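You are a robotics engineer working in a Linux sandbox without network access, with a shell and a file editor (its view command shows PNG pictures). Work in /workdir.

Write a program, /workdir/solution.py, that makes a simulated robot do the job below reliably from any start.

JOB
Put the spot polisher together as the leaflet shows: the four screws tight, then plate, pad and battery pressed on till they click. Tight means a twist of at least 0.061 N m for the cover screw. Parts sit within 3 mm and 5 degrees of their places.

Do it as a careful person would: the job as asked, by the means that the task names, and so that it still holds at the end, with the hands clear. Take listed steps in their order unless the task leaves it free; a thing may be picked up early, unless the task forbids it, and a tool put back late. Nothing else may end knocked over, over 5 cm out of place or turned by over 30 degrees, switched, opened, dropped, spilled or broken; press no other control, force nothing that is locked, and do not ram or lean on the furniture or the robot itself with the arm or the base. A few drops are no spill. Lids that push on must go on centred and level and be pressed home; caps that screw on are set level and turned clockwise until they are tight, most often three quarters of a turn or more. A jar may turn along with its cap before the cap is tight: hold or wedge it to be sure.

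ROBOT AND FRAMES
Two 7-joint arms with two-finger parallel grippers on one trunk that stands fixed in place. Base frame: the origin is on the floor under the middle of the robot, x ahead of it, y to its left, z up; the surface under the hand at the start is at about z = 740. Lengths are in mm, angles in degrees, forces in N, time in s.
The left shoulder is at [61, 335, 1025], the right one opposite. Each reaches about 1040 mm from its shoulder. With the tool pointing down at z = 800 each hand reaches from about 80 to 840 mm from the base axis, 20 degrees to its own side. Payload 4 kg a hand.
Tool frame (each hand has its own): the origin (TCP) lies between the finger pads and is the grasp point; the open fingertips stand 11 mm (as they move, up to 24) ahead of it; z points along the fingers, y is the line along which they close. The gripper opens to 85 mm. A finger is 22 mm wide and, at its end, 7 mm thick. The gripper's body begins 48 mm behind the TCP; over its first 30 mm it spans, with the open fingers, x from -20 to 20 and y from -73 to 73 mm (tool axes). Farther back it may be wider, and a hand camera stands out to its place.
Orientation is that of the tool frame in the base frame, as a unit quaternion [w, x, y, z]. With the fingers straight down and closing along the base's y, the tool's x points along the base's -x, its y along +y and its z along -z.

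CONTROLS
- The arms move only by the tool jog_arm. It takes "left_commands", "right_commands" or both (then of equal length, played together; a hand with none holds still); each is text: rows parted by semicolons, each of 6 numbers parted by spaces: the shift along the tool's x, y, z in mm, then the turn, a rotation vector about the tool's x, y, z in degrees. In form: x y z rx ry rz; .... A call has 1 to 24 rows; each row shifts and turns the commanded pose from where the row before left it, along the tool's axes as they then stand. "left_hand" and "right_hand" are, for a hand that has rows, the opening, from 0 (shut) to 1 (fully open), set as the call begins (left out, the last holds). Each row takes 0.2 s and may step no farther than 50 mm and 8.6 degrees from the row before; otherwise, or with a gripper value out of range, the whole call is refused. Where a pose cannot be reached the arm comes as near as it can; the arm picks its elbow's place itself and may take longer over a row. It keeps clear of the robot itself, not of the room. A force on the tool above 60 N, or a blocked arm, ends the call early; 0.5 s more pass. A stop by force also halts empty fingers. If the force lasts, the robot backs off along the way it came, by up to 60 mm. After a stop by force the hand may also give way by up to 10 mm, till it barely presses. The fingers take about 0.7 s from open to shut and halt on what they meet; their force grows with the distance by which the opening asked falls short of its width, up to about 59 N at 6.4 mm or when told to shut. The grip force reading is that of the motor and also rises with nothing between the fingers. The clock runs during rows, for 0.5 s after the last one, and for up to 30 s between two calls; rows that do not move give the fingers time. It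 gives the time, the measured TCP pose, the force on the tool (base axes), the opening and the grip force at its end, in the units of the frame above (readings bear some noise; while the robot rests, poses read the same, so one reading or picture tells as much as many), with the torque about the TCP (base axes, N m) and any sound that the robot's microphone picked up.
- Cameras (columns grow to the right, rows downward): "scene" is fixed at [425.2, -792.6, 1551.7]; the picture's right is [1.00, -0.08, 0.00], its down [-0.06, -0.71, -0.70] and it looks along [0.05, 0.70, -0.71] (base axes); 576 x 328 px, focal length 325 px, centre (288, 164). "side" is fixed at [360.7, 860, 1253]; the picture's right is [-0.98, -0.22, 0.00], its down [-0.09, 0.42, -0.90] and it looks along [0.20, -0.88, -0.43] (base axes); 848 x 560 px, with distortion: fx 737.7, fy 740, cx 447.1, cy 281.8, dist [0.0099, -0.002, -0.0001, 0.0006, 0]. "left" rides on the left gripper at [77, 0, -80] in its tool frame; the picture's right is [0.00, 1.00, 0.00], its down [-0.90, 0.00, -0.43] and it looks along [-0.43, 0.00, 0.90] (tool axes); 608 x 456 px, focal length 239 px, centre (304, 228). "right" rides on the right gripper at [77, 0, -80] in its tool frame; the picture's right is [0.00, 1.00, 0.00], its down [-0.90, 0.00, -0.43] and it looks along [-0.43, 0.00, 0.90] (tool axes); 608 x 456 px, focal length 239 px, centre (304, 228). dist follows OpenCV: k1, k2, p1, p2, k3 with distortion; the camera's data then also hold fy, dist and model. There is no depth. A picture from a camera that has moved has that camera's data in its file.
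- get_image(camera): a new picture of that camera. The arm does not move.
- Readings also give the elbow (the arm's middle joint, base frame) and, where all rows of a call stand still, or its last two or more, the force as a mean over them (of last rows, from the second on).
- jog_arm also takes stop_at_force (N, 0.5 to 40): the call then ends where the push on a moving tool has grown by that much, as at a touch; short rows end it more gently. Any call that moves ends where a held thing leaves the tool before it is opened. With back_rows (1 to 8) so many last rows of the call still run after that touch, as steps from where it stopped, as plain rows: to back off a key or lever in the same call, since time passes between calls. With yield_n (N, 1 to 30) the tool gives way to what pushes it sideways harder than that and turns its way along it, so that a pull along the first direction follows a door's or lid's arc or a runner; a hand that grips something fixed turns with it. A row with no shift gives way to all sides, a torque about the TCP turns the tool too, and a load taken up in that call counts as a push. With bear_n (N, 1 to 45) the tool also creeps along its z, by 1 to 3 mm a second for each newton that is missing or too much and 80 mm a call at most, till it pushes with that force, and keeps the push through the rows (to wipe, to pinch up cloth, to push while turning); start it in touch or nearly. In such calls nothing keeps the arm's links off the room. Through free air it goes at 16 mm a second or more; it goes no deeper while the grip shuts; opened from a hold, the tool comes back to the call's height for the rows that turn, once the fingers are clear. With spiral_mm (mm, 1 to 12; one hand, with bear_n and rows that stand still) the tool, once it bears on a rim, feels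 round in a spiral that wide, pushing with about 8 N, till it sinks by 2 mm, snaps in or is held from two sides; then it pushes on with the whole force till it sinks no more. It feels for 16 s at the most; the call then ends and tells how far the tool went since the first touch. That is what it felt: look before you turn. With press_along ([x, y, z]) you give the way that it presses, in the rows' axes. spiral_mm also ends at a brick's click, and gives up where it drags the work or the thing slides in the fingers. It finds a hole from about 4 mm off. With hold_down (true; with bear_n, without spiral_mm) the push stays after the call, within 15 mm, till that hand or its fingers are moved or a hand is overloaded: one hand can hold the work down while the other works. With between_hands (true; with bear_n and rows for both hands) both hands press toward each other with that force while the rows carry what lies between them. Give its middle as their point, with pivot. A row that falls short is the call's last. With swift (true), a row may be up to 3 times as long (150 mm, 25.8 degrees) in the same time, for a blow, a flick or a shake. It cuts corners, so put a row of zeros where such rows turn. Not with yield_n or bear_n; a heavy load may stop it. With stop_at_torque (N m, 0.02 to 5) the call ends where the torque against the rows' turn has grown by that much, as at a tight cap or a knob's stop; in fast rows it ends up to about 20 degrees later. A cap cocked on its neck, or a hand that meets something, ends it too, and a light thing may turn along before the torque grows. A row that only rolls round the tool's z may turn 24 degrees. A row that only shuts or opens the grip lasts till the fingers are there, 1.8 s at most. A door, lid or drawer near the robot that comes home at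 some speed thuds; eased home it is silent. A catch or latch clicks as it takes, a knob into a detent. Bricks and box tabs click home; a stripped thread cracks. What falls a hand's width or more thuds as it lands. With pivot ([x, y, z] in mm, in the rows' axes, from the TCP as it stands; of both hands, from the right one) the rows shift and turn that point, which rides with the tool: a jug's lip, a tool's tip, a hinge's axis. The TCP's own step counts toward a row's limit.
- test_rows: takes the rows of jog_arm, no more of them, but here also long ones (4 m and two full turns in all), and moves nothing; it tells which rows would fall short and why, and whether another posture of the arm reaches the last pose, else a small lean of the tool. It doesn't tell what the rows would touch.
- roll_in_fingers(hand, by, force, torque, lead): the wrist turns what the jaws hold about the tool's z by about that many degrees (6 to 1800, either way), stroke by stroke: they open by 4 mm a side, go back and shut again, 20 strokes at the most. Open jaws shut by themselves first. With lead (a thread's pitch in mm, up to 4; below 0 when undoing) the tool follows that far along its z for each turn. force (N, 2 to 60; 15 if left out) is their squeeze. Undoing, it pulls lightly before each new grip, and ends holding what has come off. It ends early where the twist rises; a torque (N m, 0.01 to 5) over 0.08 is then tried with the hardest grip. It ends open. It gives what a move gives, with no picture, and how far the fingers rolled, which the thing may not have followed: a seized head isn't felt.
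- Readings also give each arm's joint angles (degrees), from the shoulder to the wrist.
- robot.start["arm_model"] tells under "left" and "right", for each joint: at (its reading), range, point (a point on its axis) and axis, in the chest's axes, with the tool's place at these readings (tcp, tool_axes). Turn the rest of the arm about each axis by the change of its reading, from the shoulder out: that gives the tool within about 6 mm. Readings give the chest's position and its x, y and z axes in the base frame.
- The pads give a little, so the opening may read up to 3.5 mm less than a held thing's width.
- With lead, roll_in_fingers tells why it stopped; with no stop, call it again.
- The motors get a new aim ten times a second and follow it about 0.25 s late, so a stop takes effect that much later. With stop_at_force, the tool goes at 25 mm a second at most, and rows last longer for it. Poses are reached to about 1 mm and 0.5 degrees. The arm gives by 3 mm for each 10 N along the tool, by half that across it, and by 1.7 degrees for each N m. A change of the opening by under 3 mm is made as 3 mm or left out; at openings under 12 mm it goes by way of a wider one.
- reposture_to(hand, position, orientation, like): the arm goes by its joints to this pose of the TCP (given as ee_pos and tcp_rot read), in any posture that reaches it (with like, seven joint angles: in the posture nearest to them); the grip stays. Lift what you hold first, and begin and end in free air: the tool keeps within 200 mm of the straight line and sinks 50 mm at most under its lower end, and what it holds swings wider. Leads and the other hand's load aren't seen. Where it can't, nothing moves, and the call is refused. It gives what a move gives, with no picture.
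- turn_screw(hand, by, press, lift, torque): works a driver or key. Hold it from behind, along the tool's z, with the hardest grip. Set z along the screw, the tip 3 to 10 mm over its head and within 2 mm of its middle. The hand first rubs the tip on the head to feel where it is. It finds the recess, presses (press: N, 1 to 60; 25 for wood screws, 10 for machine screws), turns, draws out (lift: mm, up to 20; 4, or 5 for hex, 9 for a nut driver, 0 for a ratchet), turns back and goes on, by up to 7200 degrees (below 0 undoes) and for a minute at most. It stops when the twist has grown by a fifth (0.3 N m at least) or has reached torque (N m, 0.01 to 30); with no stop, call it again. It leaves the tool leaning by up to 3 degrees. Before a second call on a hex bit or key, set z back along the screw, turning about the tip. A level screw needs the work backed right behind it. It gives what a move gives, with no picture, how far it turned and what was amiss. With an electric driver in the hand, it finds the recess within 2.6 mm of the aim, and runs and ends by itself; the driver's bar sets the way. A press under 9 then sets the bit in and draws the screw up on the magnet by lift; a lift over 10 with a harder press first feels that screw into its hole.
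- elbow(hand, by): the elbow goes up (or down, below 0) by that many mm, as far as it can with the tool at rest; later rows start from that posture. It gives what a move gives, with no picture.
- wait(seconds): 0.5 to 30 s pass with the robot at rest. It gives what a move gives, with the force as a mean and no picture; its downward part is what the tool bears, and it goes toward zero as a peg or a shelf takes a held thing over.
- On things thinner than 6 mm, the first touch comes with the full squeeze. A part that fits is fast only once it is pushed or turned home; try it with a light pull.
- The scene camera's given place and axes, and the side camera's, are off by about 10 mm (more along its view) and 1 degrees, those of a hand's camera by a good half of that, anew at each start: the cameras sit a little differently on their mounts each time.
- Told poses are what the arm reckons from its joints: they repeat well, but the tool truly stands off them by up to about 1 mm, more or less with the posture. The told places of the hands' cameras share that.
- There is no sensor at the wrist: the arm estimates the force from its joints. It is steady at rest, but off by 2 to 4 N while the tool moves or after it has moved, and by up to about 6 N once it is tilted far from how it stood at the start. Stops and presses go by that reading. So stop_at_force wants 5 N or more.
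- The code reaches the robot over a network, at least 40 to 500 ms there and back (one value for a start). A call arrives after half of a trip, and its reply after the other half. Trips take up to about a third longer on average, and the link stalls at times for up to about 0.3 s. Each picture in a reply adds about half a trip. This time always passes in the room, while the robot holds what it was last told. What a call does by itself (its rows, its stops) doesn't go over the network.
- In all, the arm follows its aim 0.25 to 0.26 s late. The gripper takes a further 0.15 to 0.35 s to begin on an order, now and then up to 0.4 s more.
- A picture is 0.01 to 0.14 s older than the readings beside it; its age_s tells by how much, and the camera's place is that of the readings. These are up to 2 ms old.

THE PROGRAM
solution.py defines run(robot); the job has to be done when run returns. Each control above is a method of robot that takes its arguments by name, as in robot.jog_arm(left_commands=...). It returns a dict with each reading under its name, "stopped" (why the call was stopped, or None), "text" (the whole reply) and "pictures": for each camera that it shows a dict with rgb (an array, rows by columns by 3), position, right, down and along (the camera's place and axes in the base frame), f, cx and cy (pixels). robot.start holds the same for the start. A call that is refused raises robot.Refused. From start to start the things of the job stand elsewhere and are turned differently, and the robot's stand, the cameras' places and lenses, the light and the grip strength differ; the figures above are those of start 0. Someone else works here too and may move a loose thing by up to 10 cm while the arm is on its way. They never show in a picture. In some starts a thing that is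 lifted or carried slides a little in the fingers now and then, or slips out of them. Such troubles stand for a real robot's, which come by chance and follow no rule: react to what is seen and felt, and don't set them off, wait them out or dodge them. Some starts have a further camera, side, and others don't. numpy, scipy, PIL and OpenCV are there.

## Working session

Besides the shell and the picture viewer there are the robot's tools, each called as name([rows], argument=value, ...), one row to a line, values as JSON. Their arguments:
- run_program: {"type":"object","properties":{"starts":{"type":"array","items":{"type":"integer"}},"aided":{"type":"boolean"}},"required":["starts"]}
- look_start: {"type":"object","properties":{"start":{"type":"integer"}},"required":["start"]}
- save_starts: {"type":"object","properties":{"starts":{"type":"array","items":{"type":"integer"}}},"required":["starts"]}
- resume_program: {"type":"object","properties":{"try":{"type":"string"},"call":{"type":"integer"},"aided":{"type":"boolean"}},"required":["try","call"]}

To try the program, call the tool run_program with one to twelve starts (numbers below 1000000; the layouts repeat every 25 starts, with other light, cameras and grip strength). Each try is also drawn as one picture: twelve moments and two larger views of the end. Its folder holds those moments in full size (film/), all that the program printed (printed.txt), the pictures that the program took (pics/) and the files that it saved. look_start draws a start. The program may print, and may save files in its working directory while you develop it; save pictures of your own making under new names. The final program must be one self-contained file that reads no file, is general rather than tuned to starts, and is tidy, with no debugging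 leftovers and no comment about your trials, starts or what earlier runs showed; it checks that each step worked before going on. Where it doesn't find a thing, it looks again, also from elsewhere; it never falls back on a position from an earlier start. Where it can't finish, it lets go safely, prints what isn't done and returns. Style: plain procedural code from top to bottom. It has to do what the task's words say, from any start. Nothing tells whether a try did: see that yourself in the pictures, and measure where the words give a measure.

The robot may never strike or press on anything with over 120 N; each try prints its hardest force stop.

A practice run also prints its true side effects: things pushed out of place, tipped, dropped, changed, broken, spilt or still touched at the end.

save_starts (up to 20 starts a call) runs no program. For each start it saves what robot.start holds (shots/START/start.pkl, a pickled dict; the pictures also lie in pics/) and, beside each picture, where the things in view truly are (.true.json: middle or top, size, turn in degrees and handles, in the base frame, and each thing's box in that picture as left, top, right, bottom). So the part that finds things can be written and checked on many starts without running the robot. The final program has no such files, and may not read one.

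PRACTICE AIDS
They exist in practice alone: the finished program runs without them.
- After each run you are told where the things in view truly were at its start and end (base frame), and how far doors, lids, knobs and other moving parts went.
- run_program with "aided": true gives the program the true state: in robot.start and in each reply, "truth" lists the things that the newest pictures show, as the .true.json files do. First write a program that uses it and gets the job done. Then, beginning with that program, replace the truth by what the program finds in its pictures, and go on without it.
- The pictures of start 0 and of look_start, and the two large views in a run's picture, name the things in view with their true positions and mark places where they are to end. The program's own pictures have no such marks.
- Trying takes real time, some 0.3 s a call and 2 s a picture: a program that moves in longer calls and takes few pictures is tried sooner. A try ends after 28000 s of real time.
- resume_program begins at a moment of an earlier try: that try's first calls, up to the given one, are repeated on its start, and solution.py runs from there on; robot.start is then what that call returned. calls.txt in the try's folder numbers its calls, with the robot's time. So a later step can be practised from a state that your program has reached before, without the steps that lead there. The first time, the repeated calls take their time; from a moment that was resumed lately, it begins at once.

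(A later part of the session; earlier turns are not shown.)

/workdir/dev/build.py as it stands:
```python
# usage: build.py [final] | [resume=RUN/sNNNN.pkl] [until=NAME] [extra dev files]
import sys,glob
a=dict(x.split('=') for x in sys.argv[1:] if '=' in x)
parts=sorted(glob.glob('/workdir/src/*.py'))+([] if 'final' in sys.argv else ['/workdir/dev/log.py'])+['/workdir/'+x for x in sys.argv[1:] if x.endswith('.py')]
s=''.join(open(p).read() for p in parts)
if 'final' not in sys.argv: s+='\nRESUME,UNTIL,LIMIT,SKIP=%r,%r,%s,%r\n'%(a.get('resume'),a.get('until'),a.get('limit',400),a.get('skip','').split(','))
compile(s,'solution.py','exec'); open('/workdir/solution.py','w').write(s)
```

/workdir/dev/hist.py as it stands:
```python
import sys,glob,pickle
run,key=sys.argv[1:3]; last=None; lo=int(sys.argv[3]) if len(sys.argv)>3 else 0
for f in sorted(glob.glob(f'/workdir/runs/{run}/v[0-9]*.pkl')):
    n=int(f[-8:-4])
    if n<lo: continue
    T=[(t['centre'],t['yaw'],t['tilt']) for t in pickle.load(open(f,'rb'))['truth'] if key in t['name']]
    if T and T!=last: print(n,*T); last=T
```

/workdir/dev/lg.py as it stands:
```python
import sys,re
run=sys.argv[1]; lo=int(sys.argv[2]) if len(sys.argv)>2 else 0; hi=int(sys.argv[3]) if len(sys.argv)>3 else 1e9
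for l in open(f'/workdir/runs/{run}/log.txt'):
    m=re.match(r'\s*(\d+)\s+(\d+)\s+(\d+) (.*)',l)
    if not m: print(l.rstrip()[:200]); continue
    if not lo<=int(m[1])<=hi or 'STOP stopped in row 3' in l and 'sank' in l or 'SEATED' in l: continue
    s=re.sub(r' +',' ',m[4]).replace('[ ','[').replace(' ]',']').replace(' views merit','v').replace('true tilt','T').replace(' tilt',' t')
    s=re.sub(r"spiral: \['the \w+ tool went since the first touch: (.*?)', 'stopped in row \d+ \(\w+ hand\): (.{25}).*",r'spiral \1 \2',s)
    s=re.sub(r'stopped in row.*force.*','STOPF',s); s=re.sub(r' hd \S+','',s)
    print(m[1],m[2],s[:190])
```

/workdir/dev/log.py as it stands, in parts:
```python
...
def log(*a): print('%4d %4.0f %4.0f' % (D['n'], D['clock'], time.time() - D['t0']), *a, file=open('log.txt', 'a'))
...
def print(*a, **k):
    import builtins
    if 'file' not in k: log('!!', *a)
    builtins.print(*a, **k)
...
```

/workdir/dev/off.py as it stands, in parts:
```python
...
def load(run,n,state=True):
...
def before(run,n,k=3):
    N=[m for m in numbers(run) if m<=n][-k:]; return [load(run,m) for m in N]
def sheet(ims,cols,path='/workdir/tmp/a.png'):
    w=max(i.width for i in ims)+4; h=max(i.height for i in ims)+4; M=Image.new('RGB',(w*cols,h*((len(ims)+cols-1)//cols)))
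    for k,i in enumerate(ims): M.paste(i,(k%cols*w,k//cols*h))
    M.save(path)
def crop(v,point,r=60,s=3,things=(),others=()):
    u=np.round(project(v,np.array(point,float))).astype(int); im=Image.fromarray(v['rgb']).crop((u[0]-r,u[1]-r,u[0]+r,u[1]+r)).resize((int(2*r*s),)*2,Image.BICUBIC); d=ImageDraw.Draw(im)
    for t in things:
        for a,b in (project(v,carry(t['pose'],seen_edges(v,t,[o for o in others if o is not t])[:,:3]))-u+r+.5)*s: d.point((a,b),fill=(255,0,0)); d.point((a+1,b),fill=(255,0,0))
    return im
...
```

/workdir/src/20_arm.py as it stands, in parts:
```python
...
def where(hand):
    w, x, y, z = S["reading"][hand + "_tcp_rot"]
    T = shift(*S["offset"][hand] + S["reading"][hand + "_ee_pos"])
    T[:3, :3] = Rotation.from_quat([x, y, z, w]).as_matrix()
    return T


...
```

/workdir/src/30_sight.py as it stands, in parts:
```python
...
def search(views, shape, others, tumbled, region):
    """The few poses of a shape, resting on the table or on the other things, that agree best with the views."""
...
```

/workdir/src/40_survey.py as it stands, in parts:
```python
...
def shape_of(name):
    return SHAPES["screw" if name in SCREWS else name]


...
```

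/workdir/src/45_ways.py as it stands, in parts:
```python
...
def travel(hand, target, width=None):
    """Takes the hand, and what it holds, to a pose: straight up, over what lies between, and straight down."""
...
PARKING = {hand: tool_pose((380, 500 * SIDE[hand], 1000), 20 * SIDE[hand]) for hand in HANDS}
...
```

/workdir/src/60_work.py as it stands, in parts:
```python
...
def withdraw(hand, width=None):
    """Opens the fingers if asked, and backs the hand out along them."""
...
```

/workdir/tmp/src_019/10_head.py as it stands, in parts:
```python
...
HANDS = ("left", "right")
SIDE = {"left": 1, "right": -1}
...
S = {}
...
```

```bash
cd /workdir; python3 dev/lg.py 027_start106 280 | cut -c1-175 | grep -v "stock\|seen" | head -30; python3 dev/hist.py 027_start106 cover 255 | cut -c1-240 | head -12; echo; for s in "102 150 156" "113 146 150" "113 175 180" "106 173 177" "106 270 274"; do set -- $s; echo == $1; awk -v a=$2 -v b=$3 '$1>=a && $1<=b' runs/027_start$1/jogs.txt | sed 's/  */ /g' | cut -c1-260; done
```

```text
280 737 == mount screw 3
289 756  plan right STAGE w8 pitch-80 lean4 x-0.0 d2.0 o28/20 c12.8 [479.8 -134.3 743.6] 22s
296 796  took merit 0.47 w 8.1 g 54.6 short [0. 0. 0.] offset [0.2 -0.5 -0.1]
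299 806  lower from 12 high -0.9 [0.6 -0.2] F [-0.8, 1.9, 1.6] 
310 827  plan left w8 pitch-30 lean54 x-8.5 d3.0 o28/20 c6.6 [603.3 166.3 800.8] 1s
316 846  took merit 0.82 w 8.1 g 54.9 short [0. 0. 0.] offset [-0.2 -1. 2.2]
318 850  hold slid [-0.2 0.1 0.] [-0.1 -0.4 0.] w 8.1 g 54.6 offset [-0.4 -0.3 -1.3] [603.5 166.1 828.1] t 0.4 yaw 90.0 | err [0.5 -0.9 -0.9] T 1 yaw 106.0
319 852  lower from 18 high 8.2 [1.4 1.1] F [0.4, 0.9, 0.1] STOPF
320 858  spiral [-2.3, -3.1, -7.3] it sank and bears again, 
491 1166  plan left w8 pitch-20 lean33 x-8.5 d3.0 o28/20 c6.3 [603.3 166.3 800.8] 6s
494 1184 !! the screw 3 is no longer where it was; trying again
704 1588  no plan
704 1588  no plan
704 1588 !! there is no way to get at the screw 3; trying again
716 1637 !! Stopped: dev timeout. Not done: mount screw 3, mount screw 4, mount blue bearing, mount spacer, mount counterweight, mount shroud, mount plate, press plate, mount 
256 ([628.0, 140.0, 819.0], 0.0, 9) ([531.0, -307.0, 743.0], -107.0, 83) ([603.0, 113.0, 807.0], -87.0, 0) ([476.0, -392.0, 743.0], 164.0, 83) ([472.0, -143.0, 743.0], 126.0, 84)
270 ([628.0, 140.0, 819.0], 0.0, 8) ([531.0, -307.0, 743.0], -107.0, 83) ([603.0, 113.0, 807.0], -87.0, 0) ([476.0, -392.0, 743.0], 164.0, 83) ([656.0, 168.0, 827.0], 166.0, 0)
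275 ([629.0, 139.0, 819.0], 0.0, 6) ([531.0, -307.0, 743.0], -107.0, 83) ([603.0, 113.0, 807.0], -87.0, 0) ([476.0, -392.0, 743.0], 164.0, 83) ([657.0, 166.0, 809.0], 162.0, 4)
304 ([629.0, 139.0, 819.0], 0.0, 6) ([470.0, -141.0, 743.0], 97.0, 83) ([603.0, 113.0, 807.0], -87.0, 0) ([476.0, -392.0, 743.0], 164.0, 83) ([657.0, 166.0, 809.0], 162.0, 4)
313 ([629.0, 139.0, 819.0], 0.0, 6) ([470.0, -141.0, 743.0], 97.0, 83) ([603.0, 113.0, 807.0], -87.0, 0) ([476.0, -392.0, 743.0], 164.0, 83)
318 ([629.0, 139.0, 819.0], 0.0, 6) ([603.0, 167.0, 829.0], 106.0, 1) ([603.0, 113.0, 807.0], -87.0, 0) ([476.0, -392.0, 743.0], 164.0, 83) ([657.0, 166.0, 809.0], 162.0, 4)
324 ([629.0, 139.0, 819.0], 0.0, 6) ([602.0, 169.0, 814.0], 107.0, 23) ([603.0, 113.0, 807.0], -87.0, 0) ([476.0, -392.0, 743.0], 164.0, 83) ([657.0, 166.0, 809.0], 162.0, 4)
331 ([629.0, 139.0, 819.0], 0.0, 6) ([602.0, 169.0, 814.0], 107.0, 23) ([603.0, 113.0, 807.0], -87.0, 0) ([476.0, -392.0, 743.0], 164.0, 83)
333 ([629.0, 139.0, 819.0], 0.0, 6) ([602.0, 169.0, 814.0], 107.0, 23) ([603.0, 113.0, 807.0], -87.0, 0) ([476.0, -392.0, 743.0], 164.0, 83) ([657.0, 166.0, 809.0], 162.0, 4)
341 ([629.0, 139.0, 819.0], 0.0, 6) ([602.0, 169.0, 814.0], 107.0, 23) ([603.0, 113.0, 807.0], -87.0, 0) ([476.0, -392.0, 743.0], 164.0, 83)
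350 ([629.0, 139.0, 819.0], 0.0, 6) ([602.0, 169.0, 814.0], 107.0, 23) ([603.0, 113.0, 807.0], -87.0, 0) ([476.0, -392.0, 743.0], 164.0, 83) ([657.0, 166.0, 809.0], 162.0, 4)
352 ([629.0, 139.0, 819.0], 0.0, 6) ([602.0, 169.0, 814.0], 107.0, 23) ([603.0, 113.0, 807.0], -87.0, 0) ([476.0, -392.0, 743.0], 164.0, 83)

== 102
150 left 24 [ -98.6 -12.3 -108.1 17.6 -17.8 -152.8] {} aim0 [759.4 65.7 790.2] -> [615.2 181.6 853.9] F [1.3, 0.7, -2.1] w 8.0 44.8 J [ -7. 58. -20. 59. -10. 78. -63.] 
152 left 5 [ 9.4 -0.2 15.6 0.1 -0.4 -0.9] {'stop_at_force': 9.0} aim0 [616. 181.7 854. ] -> [616.1 182.1 837.9] F [2.0, -1.0, 2.9] w 8.0 44.5 J [ -7. 59. -20. 59. -11. 76. -62.] 
153 left 3 [0. 0. 0. 0. 0. 0.] {'bear_n': 8, 'spiral_mm': 3, 'press_along': [0.5058472034889923, 0.00915467803735115, 0.8625745177040629]} aim0 [615.8 182.1 835.8] -> [616.2 187.4 830.6] F [1.0, 0.7, 0.1] w 0.0 34.1 J [ -8. 60. -19. 60. -11. 76. -62.] stopped 
154 left 1 [0. 0. 0. 0. 0. 0.] {'left_hand': 0.2411764705882353} aim0 [616.2 187.4 830.6] -> [616.3 187.6 830.6] F [0.9, 0.8, 0.1] w 20.7 0.0 J [ -8. 60. -19. 60. -11. 76. -62.] 
155 left 5 [ 0. 0. -35. 0. 0. 0.] {} aim0 [616.2 187.4 830.6] -> [624.9 202.9 861.6] F [2.2, -0.3, -0.3] w 20.7 0.1 J [ -8. 59. -19. 55. -11. 81. -62.] 
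156 left 14 [-20. -60.9 -0.9 14.4 25.2 61.1] {'left_hand': 1.0} aim0 [624.9 202.9 861.2] -> [572.3 244.3 859.4] F [1.1, -1.4, -1.8] w 85.1 0.2 J [ -3. 41. -21. 86. 17. 56. -23.] 
== 113
147 right 5 [-10.9 -0.5 14.1 -0. -0. 0.3] {'stop_at_force': 9.0} aim0 [532.3 215.9 851.9] -> [534.2 216.8 839.4] F [-1.7, -1.7, 9.1] w 8.1 57.9 J [ 85. 64. 49. 69. -10. 38. -60.] 
148 right 3 [0. 0. 0. 0. 0. 0.] {'bear_n': 8, 'spiral_mm': 3, 'press_along': [-0.6426406512082733, 0.003609750224532776, 0.7661592283056592]} aim0 [533. 216.5 834.1] -> [529.3 218.3 833.3] F [-0.6, -0.2, 1.7] w 8.1 58.2 J [ 86. 65. 49. 69. -10. 37. -60.] stopp
149 right 1 [0. 0. 0. 0. 0. 0.] {'right_hand': 0.2411764705882353} aim0 [529.3 218.3 833.3] -> [529.3 218.2 833.2] F [-0.5, -0.3, 0.3] w 20.7 0.1 J [ 85. 65. 49. 69. -10. 37. -60.] 
150 right 5 [ 0. 0. -35. 0. 0. 0.] {} aim0 [529.3 218.3 833.3] -> [506.4 218.8 859.8] F [0.0, -0.2, -0.7] w 20.7 0.0 J [ 88. 62. 50. 71. -9. 39. -61.] 
== 113
176 left 5 [ 8.3 -0.2 13.7 0. 0.2 -0. ] {'stop_at_force': 9.0} aim0 [615.9 231.6 851.5] -> [616.3 232.1 846.7] F [-1.5, -1.8, 0.4] w 8.1 57.6 J [-14. 60. -26. 58. -4. 79. -61.] stopped in row 4 (left hand): the force on the tool changed by as much
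177 left 3 [0. 0. 0. 0. 0. 0.] {'bear_n': 8, 'spiral_mm': 3, 'press_along': [0.49702374309131375, 0.0007560827778474727, 0.8677366116180263]} aim0 [616.3 232.1 846.7] -> [616.1 237. 837.2] F [-1.9, -1.1, 0.3] w 8.1 57.4 J [-14. 61. -26. 58. -5. 79. -60.] stopp
178 left 1 [0. 0. 0. 0. 0. 0.] {'left_hand': 0.2411764705882353} aim0 [616.1 237. 837.2] -> [616.1 237. 837.1] F [-1.9, -1.0, 0.0] w 20.7 0.0 J [-14. 61. -26. 58. -5. 79. -60.] 
179 left 5 [ 0. 0. -35. 0. 0. 0.] {} aim0 [616.1 237. 837.2] -> [624.8 253. 867.5] F [-2.0, -1.6, 1.4] w 20.7 0.0 J [-15. 60. -26. 53. -5. 85. -60.] 
180 left 13 [-18.3 -60.2 5.1 15. 25.9 59.5] {'left_hand': 1.0} aim0 [625. 252.9 867.3] -> [574.2 293.2 859.1] F [-1.0, -1.2, 0.0] w 84.7 0.1 J [-13. 42. -30. 87. 24. 57. -23.] 
== 106
174 right 5 [-15.2 0.2 9.7 0. -0.1 0.1] {'stop_at_force': 9.0} aim0 [585.6 176.8 848.7] -> [584.1 178. 830.7] F [-1.4, 0.6, 3.3] w 7.3 54.1 J [ 78. 83. 68. 36. -18. 74. -85.] 
175 right 1 [0. 0. 0. 0. 0. 0.] {'right_hand': 0.2411764705882353} aim0 [583.5 177.8 830.8] -> [584.1 178.1 830.8] F [-1.3, 0.2, 3.6] w 20.8 0.1 J [ 78. 83. 68. 36. -18. 74. -85.] 
176 right 5 [ 0. 0. -35. 0. 0. 0.] {} aim0 [583.5 177.8 830.8] -> [560.1 191.4 853.6] F [-0.7, 0.3, 2.7] w 20.8 0.1 J [ 80. 81. 68. 35. -18. 77. -85.] 
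177 right 23 [170.3 703.6 -46.1 4.3 -49.6 -10.1] {} aim0 [560.2 191.3 853.5] -> [ 380.1 -500.2 999.4] F [0.1, 1.1, 1.2] w 20.8 0.0 J [ 24. 17. 67. 106. -17. 68. 28.] 
== 106
271 left 5 [ 6.3 0.9 12.9 0. 0. 0.1] {'stop_at_force': 9.0} aim0 [656.4 185.3 849.8] -> [657.9 185.1 835.4] F [0.2, 0.4, -0.7] w 8.1 54.7 J [ -23. 64. -51. 69. 17. 57. -104.] 
272 left 1 [0. 0. 0. 0. 0. 0.] {'left_hand': 0.2411764705882353} aim0 [657.3 184.4 835.4] -> [657.5 184.6 834.9] F [-0.6, 0.1, -1.3] w 20.8 0.0 J [ -23. 64. -51. 69. 17. 57. -104.] 
273 left 5 [ 0. 0. -35. 0. 0. 0.] {} aim0 [657.3 184.4 835.4] -> [657.8 202. 865.8] F [-1.0, 0.6, -1.6] w 20.8 0.1 J [ -25. 62. -53. 68. 17. 61. -104.] 
274 left 13 [-17.6 -62.1 2.8 14.3 24.8 59.9] {'left_hand': 1.0} aim0 [657.5 201.9 865.8] -> [590.8 216.7 859.4] F [0.8, 1.8, -2.0] w 85.3 0.1 J [-14. 53. -52. 80. 42. 68. -73.] 
```

```bash
cd /workdir; grep -h -B3 -A3 "spiral" runs/02*/log.txt | grep "lower from 1[0-9] high\|spiral:\|seen screw" | sed 's/  */ /g' | cut -c1-150 | grep -A2 "lower from 1" | grep -v "^--" | sed "s/spiral: .'the [a-z]* tool went since the first touch//; s/'stopped in row . ([a-z]* hand)://" | cut -c1-130 | head -60; grep -h "lower from 1[68]" runs/02*/log.txt | wc -l
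```

```text
 856 1896 4270 lower from 14 high 2.0 [-0. 0.2] F [-0.4, 2.6, 7.7] 
 857 1902 4283 : [-1.5, 0.6, -5.9]',  it sank and bears again, or is h
 759 1693 4564 : [-1.0, -0.3, -0.1]']
 175 424 859 lower from 16 high 7.9 [1. 0.8] F [-1.1, 0.9, -0.1] stopped in row 4 (right hand): the force on the to
 176 433 887 : [-10.6, 8.9, -13.6]',  the held thing left the tool; 
 187 447 910 seen screw 2 3 views merit 0.69 [406.6 -27.9 745.2] tilt 84.0 hd 173 yaw 170.8 | err [0.6 0.1 2.2] true tilt 83 yaw 6
 249 612 1234 lower from 18 high 8.2 [0. 0.6] F [-0.7, 0.1, -1.3] stopped in row 4 (right hand): the force on the to
 250 622 1274 : [-0.1, -0.4, -0.8]',  it sank and bears again, or is
 258 634 1300 seen screw 3 3 views merit 0.57 [553.7 11.8 807.8] tilt 1.6 hd -138 yaw -90.0 | err [ 0.7 -1.2 0.8] true tilt 0 yaw 
 364 950 1829 lower from 18 high 3.2 [-0. 0.5] F [1.9, 0.0, 3.2] stopped in row 5 (right hand): the force on the to
 365 956 1846 : [0.0, -6.5, -6.4]',  it sank and bears again, or is 
 373 970 1871 seen screw 4 3 views merit 0.56 [554.1 12.3 807.3] tilt 0.9 hd -178 yaw -90.0 | err [ 1.1 -0.7 0.3] true tilt 0 yaw 
 152 348 792 lower from 18 high 2.1 [ 0.3 -0. ] F [2.0, -1.0, 2.9] 
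 153 353 814 : [0.3, 5.2, -7.2]',  the held thing left the tool; the c
 161 368 846 seen screw 1 3 views merit 0.38 [617.1 173.6 749.9] tilt 85.7 hd 104 yaw 110.6 | err [ 11.1 7.6 -57.1] true tilt 16 y
 319 852 1831 lower from 18 high 8.2 [1.4 1.1] F [0.4, 0.9, 0.1] stopped in row 4 (left hand): the force on the too
 320 858 1847 : [-2.3, -3.1, -7.3]',  it sank and bears again, or is h
 329 874 1878 seen screw 3 3 views merit 0.44 [602.5 166.5 807.2] tilt 4.9 hd 83 yaw 89.9 | err [ 0.5 -2.5 -6.8] true tilt 23 yaw 
 147 356 813 lower from 16 high 5.3 [1.2 0.3] F [-1.7, -1.7, 9.1] 
 148 361 839 : [-5.1, 1.6, -6.1]',  it sank and bears again, or is h
 158 382 884 seen screw 1 3 views merit 0.62 [553. 216.3 806.8] tilt 0.5 hd -79 yaw 180.0 | err [-0. -0.7 -0.2] true tilt 0 yaw -3
 176 426 981 lower from 18 high 11.2 [0.5 0. ] F [-1.5, -1.8, 0.4] stopped in row 4 (left hand): the force on the too
 177 434 1009 : [-0.5, 4.9, -9.3]',  it sank and bears again, or is he
 186 449 1042 seen screw 2 3 views merit 0.31 [607.2 216.9 820.8] tilt 4.8 hd 16 yaw 60.1 | err [ 0.2 -5.1 5.8] true tilt 0 yaw 78
 86 211 494 lower from 18 high 9.2 [-2.8 -0. ] F [-0.4, -0.3, -3.1] stopped in row 3 (left hand): the force on the too
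 87 228 553 : [-1.5, 0.4, 0.0]', 'stops so far: 1']
94
```

```bash
cd /workdir; python3 dev/hist.py 027_start106 gear 100 | cut -c1-200 | head -8; awk '$1>=176 && $1<=200' runs/027_start106/jogs.txt | sed 's/  */ /g' | cut -c1-200 | head -8;  awk '$1>=233 && $1<=238' runs/027_start106/jogs.txt | sed 's/  */ /g' | cut -c1-200
cat > tmp/t.py <<'E'
exec(open('/workdir/dev/off.py').read())
ims=[]
for run,n,p in (('027_start102',161,(607,167,812)),('027_start113',186,(607,217,812)),('027_start106',329,(603,167,812))):
    ims+=[crop(v,p,45,4) for v in before(run,n,4)]
sheet(ims,4)
E
python3 tmp/t.py
```

```text
100 ([630.0, 139.0, 825.0], -29.0, 0) ([630.0, 140.0, 883.0], 0.0, 0)
107 ([630.0, 139.0, 825.0], -29.0, 0) ([630.0, 139.0, 814.0], 0.0, 0)
154 ([630.0, 139.0, 825.0], -29.0, 0) ([630.0, 140.0, 814.0], 0.0, 0)
179 ([625.0, 141.0, 830.0], -17.0, 10) ([628.0, 140.0, 819.0], 0.0, 9)
270 ([625.0, 141.0, 830.0], -17.0, 10) ([628.0, 140.0, 819.0], 0.0, 8)
275 ([628.0, 141.0, 831.0], -17.0, 7) ([629.0, 139.0, 819.0], 0.0, 6)
176 right 5 [ 0. 0. -35. 0. 0. 0.] {} aim0 [583.5 177.8 830.8] -> [560.1 191.4 853.6] F [-0.7, 0.3, 2.7] w 20.8 0.1 J [ 80. 81. 68. 35. -18. 77. -85.] 
177 right 23 [170.3 703.6 -46.1 4.3 -49.6 -10.1] {} aim0 [560.2 191.3 853.5] -> [ 380.1 -500.2 999.4] F [0.1, 1.1, 1.2] w 20.8 0.0 J [ 24. 17. 67. 106. -17. 68. 28.] 
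178 left 13 [ -6.9 313.6 142.2 0. 0. -10. ] {'left_hand': 1.0} aim0 [ 378.6 498.2 1001.2] -> [503.3 210.6 857.6] F [1.2, 1.1, -0.8] w 85.3 0.1 J [ -9. 39. -38. 98. 29. 53. -71.] 
180 left 24 [16.2 40.3 -1.8 0. 0. 90. ] {'left_hand': 1.0} aim0 [503.9 210.8 857.2] -> [510.9 162.3 859.5] F [-0.9, 1.1, -0.5] w 85.3 0.0 J [-13. 50. -59. 94. 47. 64. 0.] 
181 left 3 [0. 0. 0. 0. 0. 0.] {} aim0 [511.3 163.1 859. ] -> [510.9 162.5 859.5] F [-0.6, 1.0, -0.4] w 85.3 0.1 J [-13. 50. -59. 94. 47. 64. 0.] 
183 left 8 [ 19.5 -151.6 1.1 -0.4 0.2 0.3] {'left_hand': 1.0} aim0 [511.2 163.1 859.5] -> [653. 222.3 858.6] F [-0.8, 0.7, -0.4] w 85.3 0.0 J [-12. 61. -57. 64. 48. 77. 22.] 
185 left 8 [ 8.5 -40.6 55.2 0.2 -0.2 29.6] {'left_hand': 1.0} aim0 [653. 221.9 858.6] -> [694.5 227.1 803.1] F [-0.2, 0.2, -1.0] w 85.3 0.1 J [-10. 70. -59. 55. 55. 78. 54.] 
187 left 1 [ 0. 0. -43. 0. 0. 0.] {} aim0 [694.8 226.7 803.4] -> [695.1 227. 846.2] F [0.3, 0.1, -0.4] w 85.3 0.1 J [-10. 67. -59. 53. 53. 82. 56.] 
234 left 24 [ -12.4 7. 13. -24.1 -5.6 -153.7] {'left_hand': 0.3352941176470588} aim0 [674.9 255.6 807.2] -> [649.6 261.7 797.4] F [-0.4, 0.9, -1.0] w 28.9 0.1 J [ -3. 88. -46. 3. 26. 118. -38.] 
235 left 2 [-41.6 -5.3 -46. 0. 0. 0. ] {} aim0 [649.6 261.7 797.4] -> [639. 261.7 858.5] F [1.5, 0.2, -0.7] w 28.9 0.0 J [ -6. 80. -47. 14. 24. 117. -43.] 
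236 left 12 [ -2. -35.1 63.9 9.7 32.2 33.7] {'left_hand': 1.0} aim0 [639.5 261.3 858.8] -> [627.9 297.4 789. ] F [-0.3, 0.7, -2.0] w 85.3 0.1 J [-20. 60. -49. 78. 47. 63. -35.] 
238 left 2 [ 0.2 -0.1 -55.8 0. 0. 0. ] {} aim0 [627.3 298.1 789.5] -> [627.5 298.6 845.7] F [0.6, 0.4, -1.3] w 85.3 0.1 J [-21. 56. -50. 75. 44. 68. -32.] 
```

View /workdir/tmp/a.png

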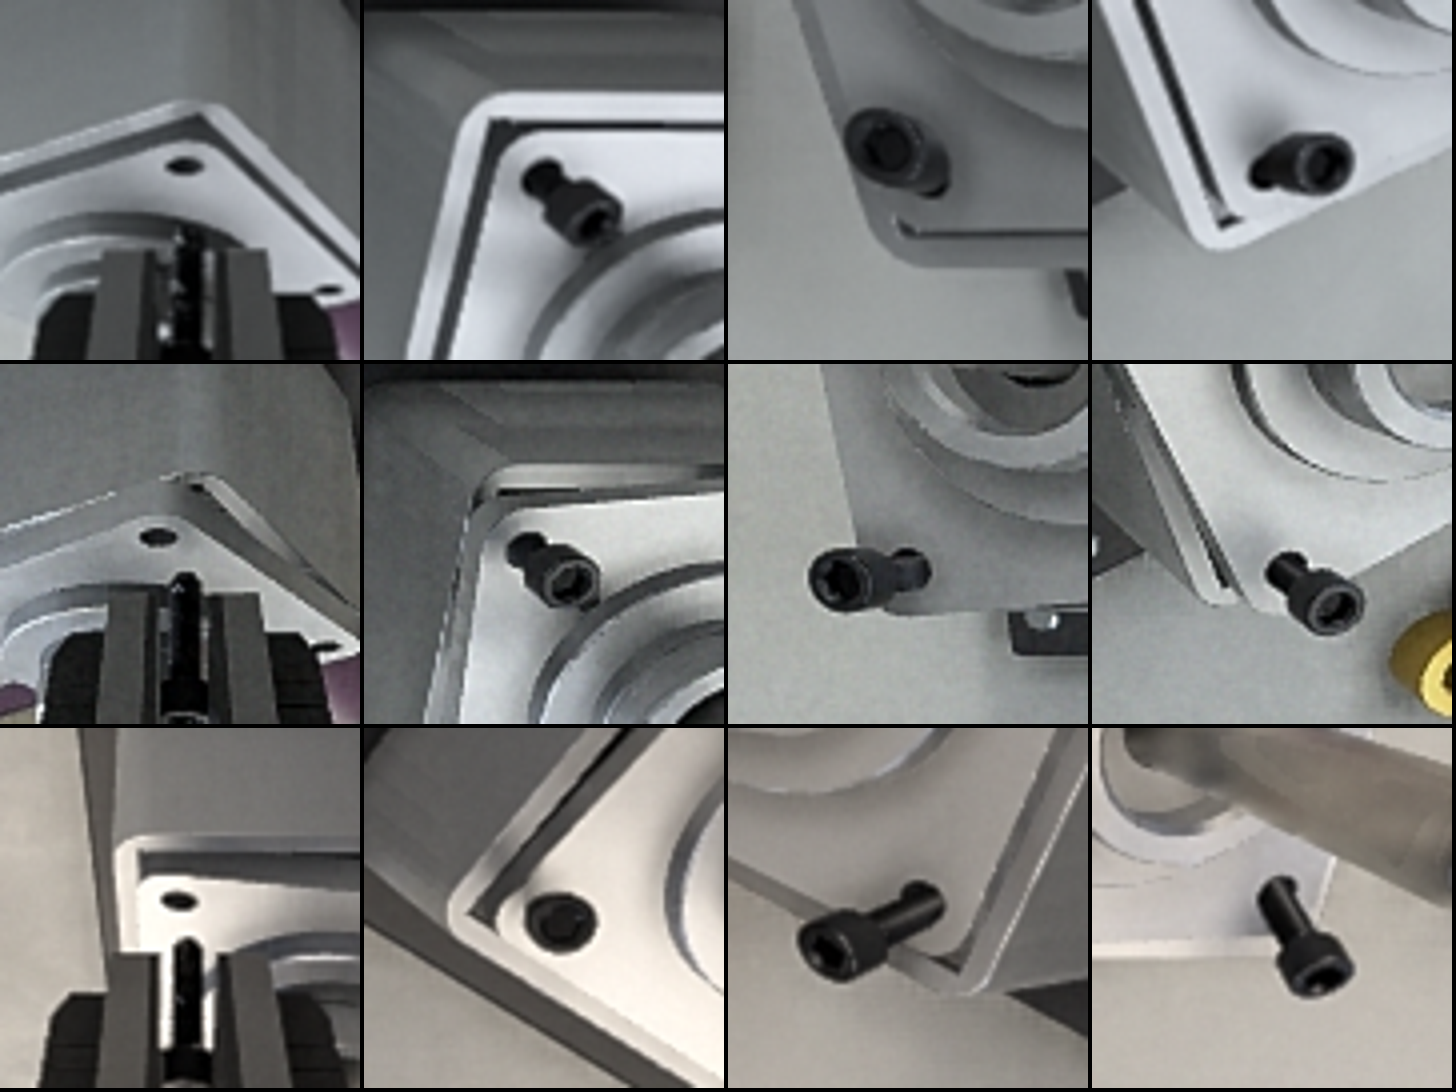

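```bash
cd /workdir; awk '$1>=166 && $1<=174' runs/027_start106/jogs.txt | sed 's/  */ /g' | cut -c1-220
cat > tmp/t.py <<'E'
exec(open('/workdir/dev/off.py').read())
V=before('027_start106',179,2)
for v in V: print(v['n'],[(t['name'],t['centre'],t['tilt']) for t in v['truth'] if 'gear' in t['name'] or 'screw' in t['name']])
sheet([Image.fromarray(v['rgb']) for v in V],2)
E
python3 tmp/t.py; sed -n '172,179p' runs/027_start106/calls.txt | cut -c1-200
```

```text
166 left 21 [-395.4 -367. -283.9 6.1 -13.2 -50. ] {} aim0 [780.1 65.3 790.7] -> [ 378.6 498.2 1001.2] F [-0.1, 0.2, -0.9] w 85.3 0.0 J [-69. 16. -52. 103. 14. 67. -7.] 
167 right 22 [-135.5 -496.7 345.4 21.1 -22.6 85.9] {'right_hand': 0.17058823529411765} aim0 [ 380.1 -500.1 999.9] -> [769. -8.7 798.3] F [-1.2, -0.2, 0.4] w 14.0 0.0 J [ 24. 71. 35. 46. -72. 66. -90.] 
169 right 7 [ 1.2 0.7 35.1 -0.3 -0. -0.4] {'stop_at_force': 9.0} aim0 [767.7 -8.6 798.1] -> [772.1 9.9 768.4] F [0.2, 0.4, 1.5] w 14.0 0.2 J [ 25. 74. 34. 42. -72. 65. -92.] 
170 right 1 [0. 0. 0. 0. 0. 0.] {'right_hand': 0.0} aim0 [772. 9.6 768.4] -> [772.2 9.8 768.8] F [-0.5, 0.3, 2.2] w 7.3 55.3 J [ 25. 74. 34. 42. -72. 65. -92.] 
171 right 5 [-14. 0. -20.7 0. 0. 0. ] {} aim0 [772. 9.6 768.4] -> [771.8 10. 793.3] F [-0.7, 1.3, 0.0] w 7.3 55.2 J [ 25. 72. 35. 42. -71. 66. -93.] 
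172 right 19 [-250. 65.5 -122.5 9.7 60.4 -89.3] {} aim0 [771.9 9.8 793.4] -> [583.6 177.3 847.5] F [-1.3, -1.1, 2.7] w 7.3 54.6 J [ 78. 82. 69. 36. -18. 75. -84.] 
174 right 5 [-15.2 0.2 9.7 0. -0.1 0.1] {'stop_at_force': 9.0} aim0 [585.6 176.8 848.7] -> [584.1 178. 830.7] F [-1.4, 0.6, 3.3] w 7.3 54.1 J [ 78. 83. 68. 36. -18. 74. -85.] 
173 [('spindle gear', [630.0, 139.0, 825.0], 0), ('gear cover', [630.0, 140.0, 814.0], 0), ('cover screw', [531.0, -307.0, 743.0], 83), ('cover screw', [603.0, 113.0, 807.0], 0), ('cover screw', [476.0, -392.0, 743.0], 83), ('cover screw', [606.0, 165.0, 829.0], 2)]
179 [('spindle gear', [625.0, 141.0, 830.0], 10), ('gear cover', [628.0, 140.0, 819.0], 9), ('cover screw', [531.0, -307.0, 743.0], 83), ('cover screw', [603.0, 113.0, 807.0], 0), ('cover screw', [476.0, -392.0, 743.0], 83), ('cover screw', [624.0, 207.0, 743.0], 84)]
172 443.4 s jog_arm
173 443.6 s get_image
174 445.7 s jog_arm
175 446.8 s jog_arm
176 448.6 s jog_arm
177 454.1 s jog_arm
178 457.4 s jog_arm
179 457.6 s get_image
```

View /workdir/tmp/a.png

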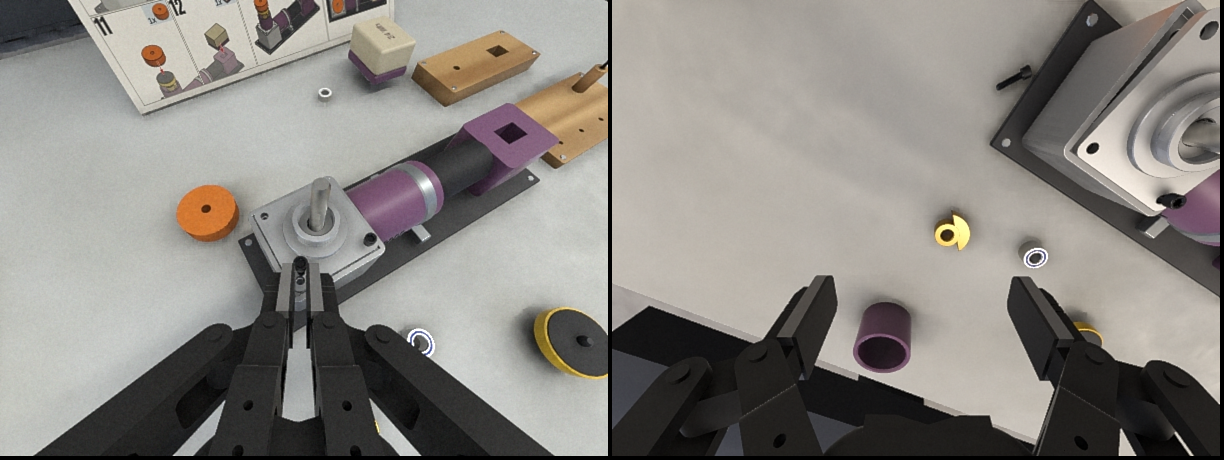

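```bash
cd /workdir; cat > tmp/probe.py <<'E'

def run(robot):
    d = pickle.load(open('/workdir/runs/027_start106/v0173.pkl', 'rb'))
    S.update(d, missed=[], robot=robot, rng=np.random.default_rng(0), shoulder={h: np.array([61.0, 335.0 * SIDE[h], 1025.0]) for h in HANDS},
             things={k: dict(shape=shape_of(k), pose=p) for k, p in d['things'].items()}, held=None)
    def show(tag):
        r = robot.get_image(camera='right')
        print(tag, where('right')[:3, 3], [(t['name'][:7], t['centre'], t['tilt']) for t in r['truth'] if ('gear' in t['name'] or 'screw' in t['name']) and t['centre'][1] > 130])
    S['reading'].update({k: v for k, v in robot.start.items() if k.startswith(HANDS)})
    S['aim']['right'] = where('right'); show('start')
    withdraw('right'); show('back')
    old = globals()['jog']
    def slow(hand, poses, width=None, **o):
        for k in range(0, len(poses), 3):
            r = old(hand, poses[k:k + 3], width, **o)
            if k < 9: show(k)
        return r
    globals()['jog'] = slow
    travel('right', PARKING['right'])
E
python3 dev/build.py tmp/probe.py
```

```text
(no output)
```

resume_program(try="027_start106", call=175, aided=true)

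```text
start 106: the program ran to its end; ended at 462 s after 14 calls; force stops 0; side effects: none; picture: runs/028_start106/film.png
truly, at the start (base frame, mm): small red bearing middle [470.0, 331.0, 746.0], turned -142.0 degrees; spindle gear middle [799.0, -333.0, 780.0], turned -105.0 degrees; gear cover middle [807.0, 315.0, 751.0], turned 34.0 degrees; large blue bearing middle [523.0, 102.0, 747.0], turned -84.0 degrees; spindle spacer middle [819.0, 7.0, 744.0], turned -173.0 degrees; brass counterweight middle [504.0, 179.0, 746.0], turned -48.0 degrees; head shroud middle [372.0, 177.0, 761.0], turned 112.0 degrees; cover screw middle [531.0, -307.0, 743.0], turned -107.0 degrees; cover screw middle [499.0, -304.0, 743.0], turned 103.0 degrees; cover screw middle [476.0, -392.0, 743.0], turned 164.0 degrees; backing plate middle [466.0, -2.0, 755.0], turned 86.0 degrees; spot pad middle [718.0, 207.0, 751.0], turned -138.0 degrees; slim battery pack middle [822.0, -75.0, 769.0], turned -4.0 degrees; tee hex key middle [655.0, -295.0, 797.0], turned -90.0 degrees
truly, at the end (base frame, mm): small red bearing middle [632.0, 139.0, 794.0], turned -102.0 degrees; spindle gear middle [626.0, 141.0, 830.0], turned -16.0 degrees; gear cover middle [628.0, 140.0, 819.0], turned 0.0 degrees; large blue bearing middle [523.0, 102.0, 747.0], turned -84.0 degrees; spindle spacer middle [819.0, 7.0, 744.0], turned -173.0 degrees; brass counterweight middle [504.0, 179.0, 746.0], turned -48.0 degrees; head shroud middle [372.0, 177.0, 761.0], turned 112.0 degrees; cover screw middle [531.0, -307.0, 743.0], turned -107.0 degrees; cover screw middle [603.0, 113.0, 807.0], turned -87.0 degrees; cover screw middle [476.0, -392.0, 743.0], turned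 164.0 degrees; backing plate middle [466.0, -2.0, 755.0], turned 86.0 degrees; spot pad middle [718.0, 207.0, 751.0], turned -138.0 degrees; slim battery pack middle [822.0, -75.0, 769.0], turned -4.0 degrees; tee hex key middle [655.0, -295.0, 797.0], turned -90.0 degrees
start [584.1 178.2 830.8] [('spindle', [630.0, 137.0, 825.0], 3), ('gear co', [630.0, 138.0, 816.0], 3), ('cover s', [608.0, 174.0, 807.0], 8)]
back [560.4 191.1 853.6] [('spindle', [633.0, 134.0, 825.0], 9), ('gear co', [632.0, 135.0, 817.0], 2), ('cover s', [638.0, 170.0, 807.0], 27)]
0 [540.5 119.5 868.7] [('spindle', [626.0, 141.0, 830.0], 10), ('gear co', [628.0, 140.0, 819.0], 8), ('cover s', [624.0, 207.0, 743.0], 84)]
3 [512.3   9.3 892.4] [('spindle', [626.0, 141.0, 830.0], 10), ('gear co', [628.0, 140.0, 819.0], 8)]
6 [483.4 -99.9 915.7] [('spindle', [626.0, 141.0, 830.0], 10), ('gear co', [628.0, 140.0, 819.0], 8)]
```

```bash
cd /workdir; cat > dev/screwstat.py <<'E'
import glob,re,sys,collections
lo=sys.argv[1] if len(sys.argv)>1 else '015'
R=collections.defaultdict(list)
for f in sorted(glob.glob('/workdir/runs/0*/log.txt')):
    run=f.split('/')[-2]
    if run<lo: continue
    cur=None; step=''
    for l in open(f):
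        l=re.sub(r' +',' ',l).replace('[ ','[')
        if '==' in l: step=l
        if 'screw' not in step: continue
        m=re.search(r'plan (\w+)( STAGE| CLAMP)? w(\d+) pitch(\S+) lean(\S+) x(\S+) d(\S+)',l)
        if m: cur=dict(run=run,n=l.split()[0],ev=[]); R[(m[2] or 'final','w'+m[3],int(m[4]) if m[2]!=' CLAMP' else 0,m[6].replace('-0.0','0.0') if m[2]!=' CLAMP' else '',m[7] if m[2]!=' CLAMP' else '')].append(cur); continue
        if cur is None: continue
        m=re.search(r'took.* w (\S+) g',l)
        if m: cur['w']=float(m[1])
        m=re.search(r'hold slid.*err \[(.*?)\] true tilt (\d+)',l)
        if m: cur['err']=m[1].strip(); cur['T']=int(m[2])
        if 'spiral' in l: cur['ev'].append('miss')
        if '!!' in l and 'no longer' not in l and 'assembled' not in l: cur['ev'].append(l.split('!!')[1].split(';')[0].strip()[-22:])
        if 'seen' in l: cur=None
for k in sorted(R):
    L=R[k]; bad=[c for c in L if c['ev']]
    print(k,len(L),'bad',len(bad),'w',sorted({c.get('w',0) for c in L}),'T',sorted(collections.Counter(c['T'] for c in L if 'T' in c).items()))
    for c in bad: print('      ',c['run'],c['n'],c.get('w'),c.get('err'),c.get('T'),c['ev'])
E
python3 dev/screwstat.py 017
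```

```text
(' CLAMP', 'w21', 0, '', '') 1 bad 0 w [4.0] T []
(' CLAMP', 'w23', 0, '', '') 3 bad 1 w [0, 8.1] T []
       019_start0 305 8.1 None None ['he screw 4 slipped out']
(' CLAMP', 'w24', 0, '', '') 12 bad 8 w [0, 5.1, 22.8, 23.7] T []
       018_start0 234 None None None ['eir way to the screw 3']
       018_start0 262 None None None ['eir way to the screw 3']
       018_start0 276 None None None ['attery, press battery.', ' stopped: out of reach']
       018_start11 225 None None None ['screw 3 as they should']
       027_start103 304 None None None ['screw 4 as they should']
       027_start103 321 None None None ['eir way to the screw 4']
       027_start103 333 None None None ['screw 4 as they should']
       027_start103 349 5.1 None None ['he screw 4 slipped out']
(' CLAMP', 'w8', 0, '', '') 2 bad 0 w [4.1, 8.1] T []
(' CLAMP', 'w9', 0, '', '') 1 bad 0 w [7.1] T []
(' STAGE', 'w5', -150, '-8.7', '-12.2') 1 bad 0 w [4.0] T []
(' STAGE', 'w5', -80, '-22.2', '5.0') 1 bad 0 w [4.1] T []
(' STAGE', 'w8', -110, '5.0', '2.0') 1 bad 0 w [8.0] T []
(' STAGE', 'w8', -110, '8.5', '2.0') 1 bad 1 w [8.0] T []
       027_start102 118 8.0 None None ['he screw 1 slipped out']
(' STAGE', 'w8', -100, '0.0', '2.0') 1 bad 0 w [0] T []
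(' STAGE', 'w8', -90, '-5.0', '2.0') 1 bad 0 w [0] T []
(' STAGE', 'w8', -90, '0.0', '2.0') 6 bad 2 w [0, 8.0, 8.1] T []
       019_start4 176 8.0 None None ['he screw 2 slipped out']
       024_start21 122 None None None ['screw 1 as they should']
(' STAGE', 'w8', -80, '0.0', '2.0') 9 bad 1 w [7.6, 8.0, 8.1] T []
       027_start101 169 8.0 None None ['he screw 3 slipped out']
(' STAGE', 'w8', -80, '8.5', '2.0') 2 bad 0 w [8.0] T []
(' STAGE', 'w8', -70, '-5.0', '2.0') 2 bad 0 w [8.2] T []
(' STAGE', 'w8', -70, '-8.5', '3.0') 1 bad 1 w [0] T []
       027_start113 427 None None None ['screw 2 as they should']
(' STAGE', 'w8', 60, '5.0', '2.0') 1 bad 1 w [7.9] T []
       021_start7 140 7.9 None None ['he screw 1 slipped out']
(' STAGE', 'w8', 80, '-5.0', '2.0') 1 bad 0 w [8.0] T []
(' STAGE', 'w8', 80, '0.0', '2.0') 3 bad 2 w [0, 7.9, 8.0] T []
       027_start106 216 None None None ['screw 2 as they should']
       027_start115 221 8.0 None None ['he screw 3 slipped out']
(' STAGE', 'w8', 90, '0.0', '2.0') 3 bad 0 w [7.9, 8.0, 8.1] T []
('final', 'w8', -50, '-8.5', '2.0') 6 bad 1 w [7.1, 7.9, 8.0, 8.1] T [(1, 6)]
       019_start4 272 7.1 0.9 0.5 0.3 1 ['miss']
('final', 'w8', -40, '-8.5', '2.0') 1 bad 0 w [7.3] T [(2, 1)]
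('final', 'w8', -40, '-8.5', '3.0') 11 bad 0 w [8.0, 8.1, 8.2] T [(0, 2), (1, 7), (2, 2)]
('final', 'w8', -30, '-8.5', '1.0') 1 bad 1 w [7.1] T [(4, 1)]
       024_start22 355 7.1 0.7 -1.9 0.8 4 ['miss']
('final', 'w8', -30, '-8.5', '3.0') 28 bad 7 w [0, 7.1, 7.9, 8.0, 8.1, 8.2] T [(0, 1), (1, 21), (2, 3)]
       021_start12 166 None None None [' stopped: out of reach', ' stopped: out of reach', ' stopped: out of reach', ' stopped: out of reach', ' stopped: out of reach', ' stopped: out of reach', ' stopped: out of reach', ' stopped: out of reach', ' stopped: out of reach', ' stopped: out of reach', ' stopped: out of reach', ' stopped: out of reach', ' stopped: out of reach', ' stopped: out of reach', 'attery, press battery.']
       021_start7 223 7.9 None None ['he screw 3 slipped out']
       024_start21 241 8.0 0.6 1.7 -0.2 1 ['miss']
       027_start102 143 8.0 0. 1.3 0.5 1 ['miss']
       027_start103 139 None None None ['eir way to the screw 1']
       027_start106 310 8.1 0.5 -0.9 -0.9 1 ['miss']
       027_start113 167 8.1 -0.1 -1. 0.3 2 ['miss']
('final', 'w8', -20, '-8.5', '3.0') 1 bad 0 w [0] T []
('final', 'w8', -10, '-5.0', '4.5') 1 bad 0 w [0] T []
('final', 'w8', 0, '0.0', '1.0') 1 bad 1 w [7.1] T []
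       024_start22 307 7.1 None None ['he screw 4 slipped out']
('final', 'w8', 0, '5.0', '1.0') 1 bad 0 w [7.1] T [(3, 1)]
('final', 'w8', 40, '5.0', '1.0') 1 bad 0 w [7.1] T [(3, 1)]
('final', 'w8', 40, '8.5', '2.0') 1 bad 0 w [7.9] T [(1, 1)]
('final', 'w8', 40, '8.5', '3.0') 33 bad 3 w [0, 7.9, 8.0, 8.1, 8.2] T [(0, 1), (1, 23), (2, 7), (3, 1)]
       018_start0 191 8.1 -2. 1.1 0.7 1 ['miss']
       024_start21 167 8.0 -1.8 0.5 1.8 3 ['miss']
       027_start113 138 8.1 -1.8 0. -1. 1 ['miss']
('final', 'w8', 50, '8.5', '2.0') 4 bad 1 w [0, 7.3, 7.9, 8.0] T [(1, 1), (2, 2)]
       027_start106 233 None None None [' stopped: out of reach']
```

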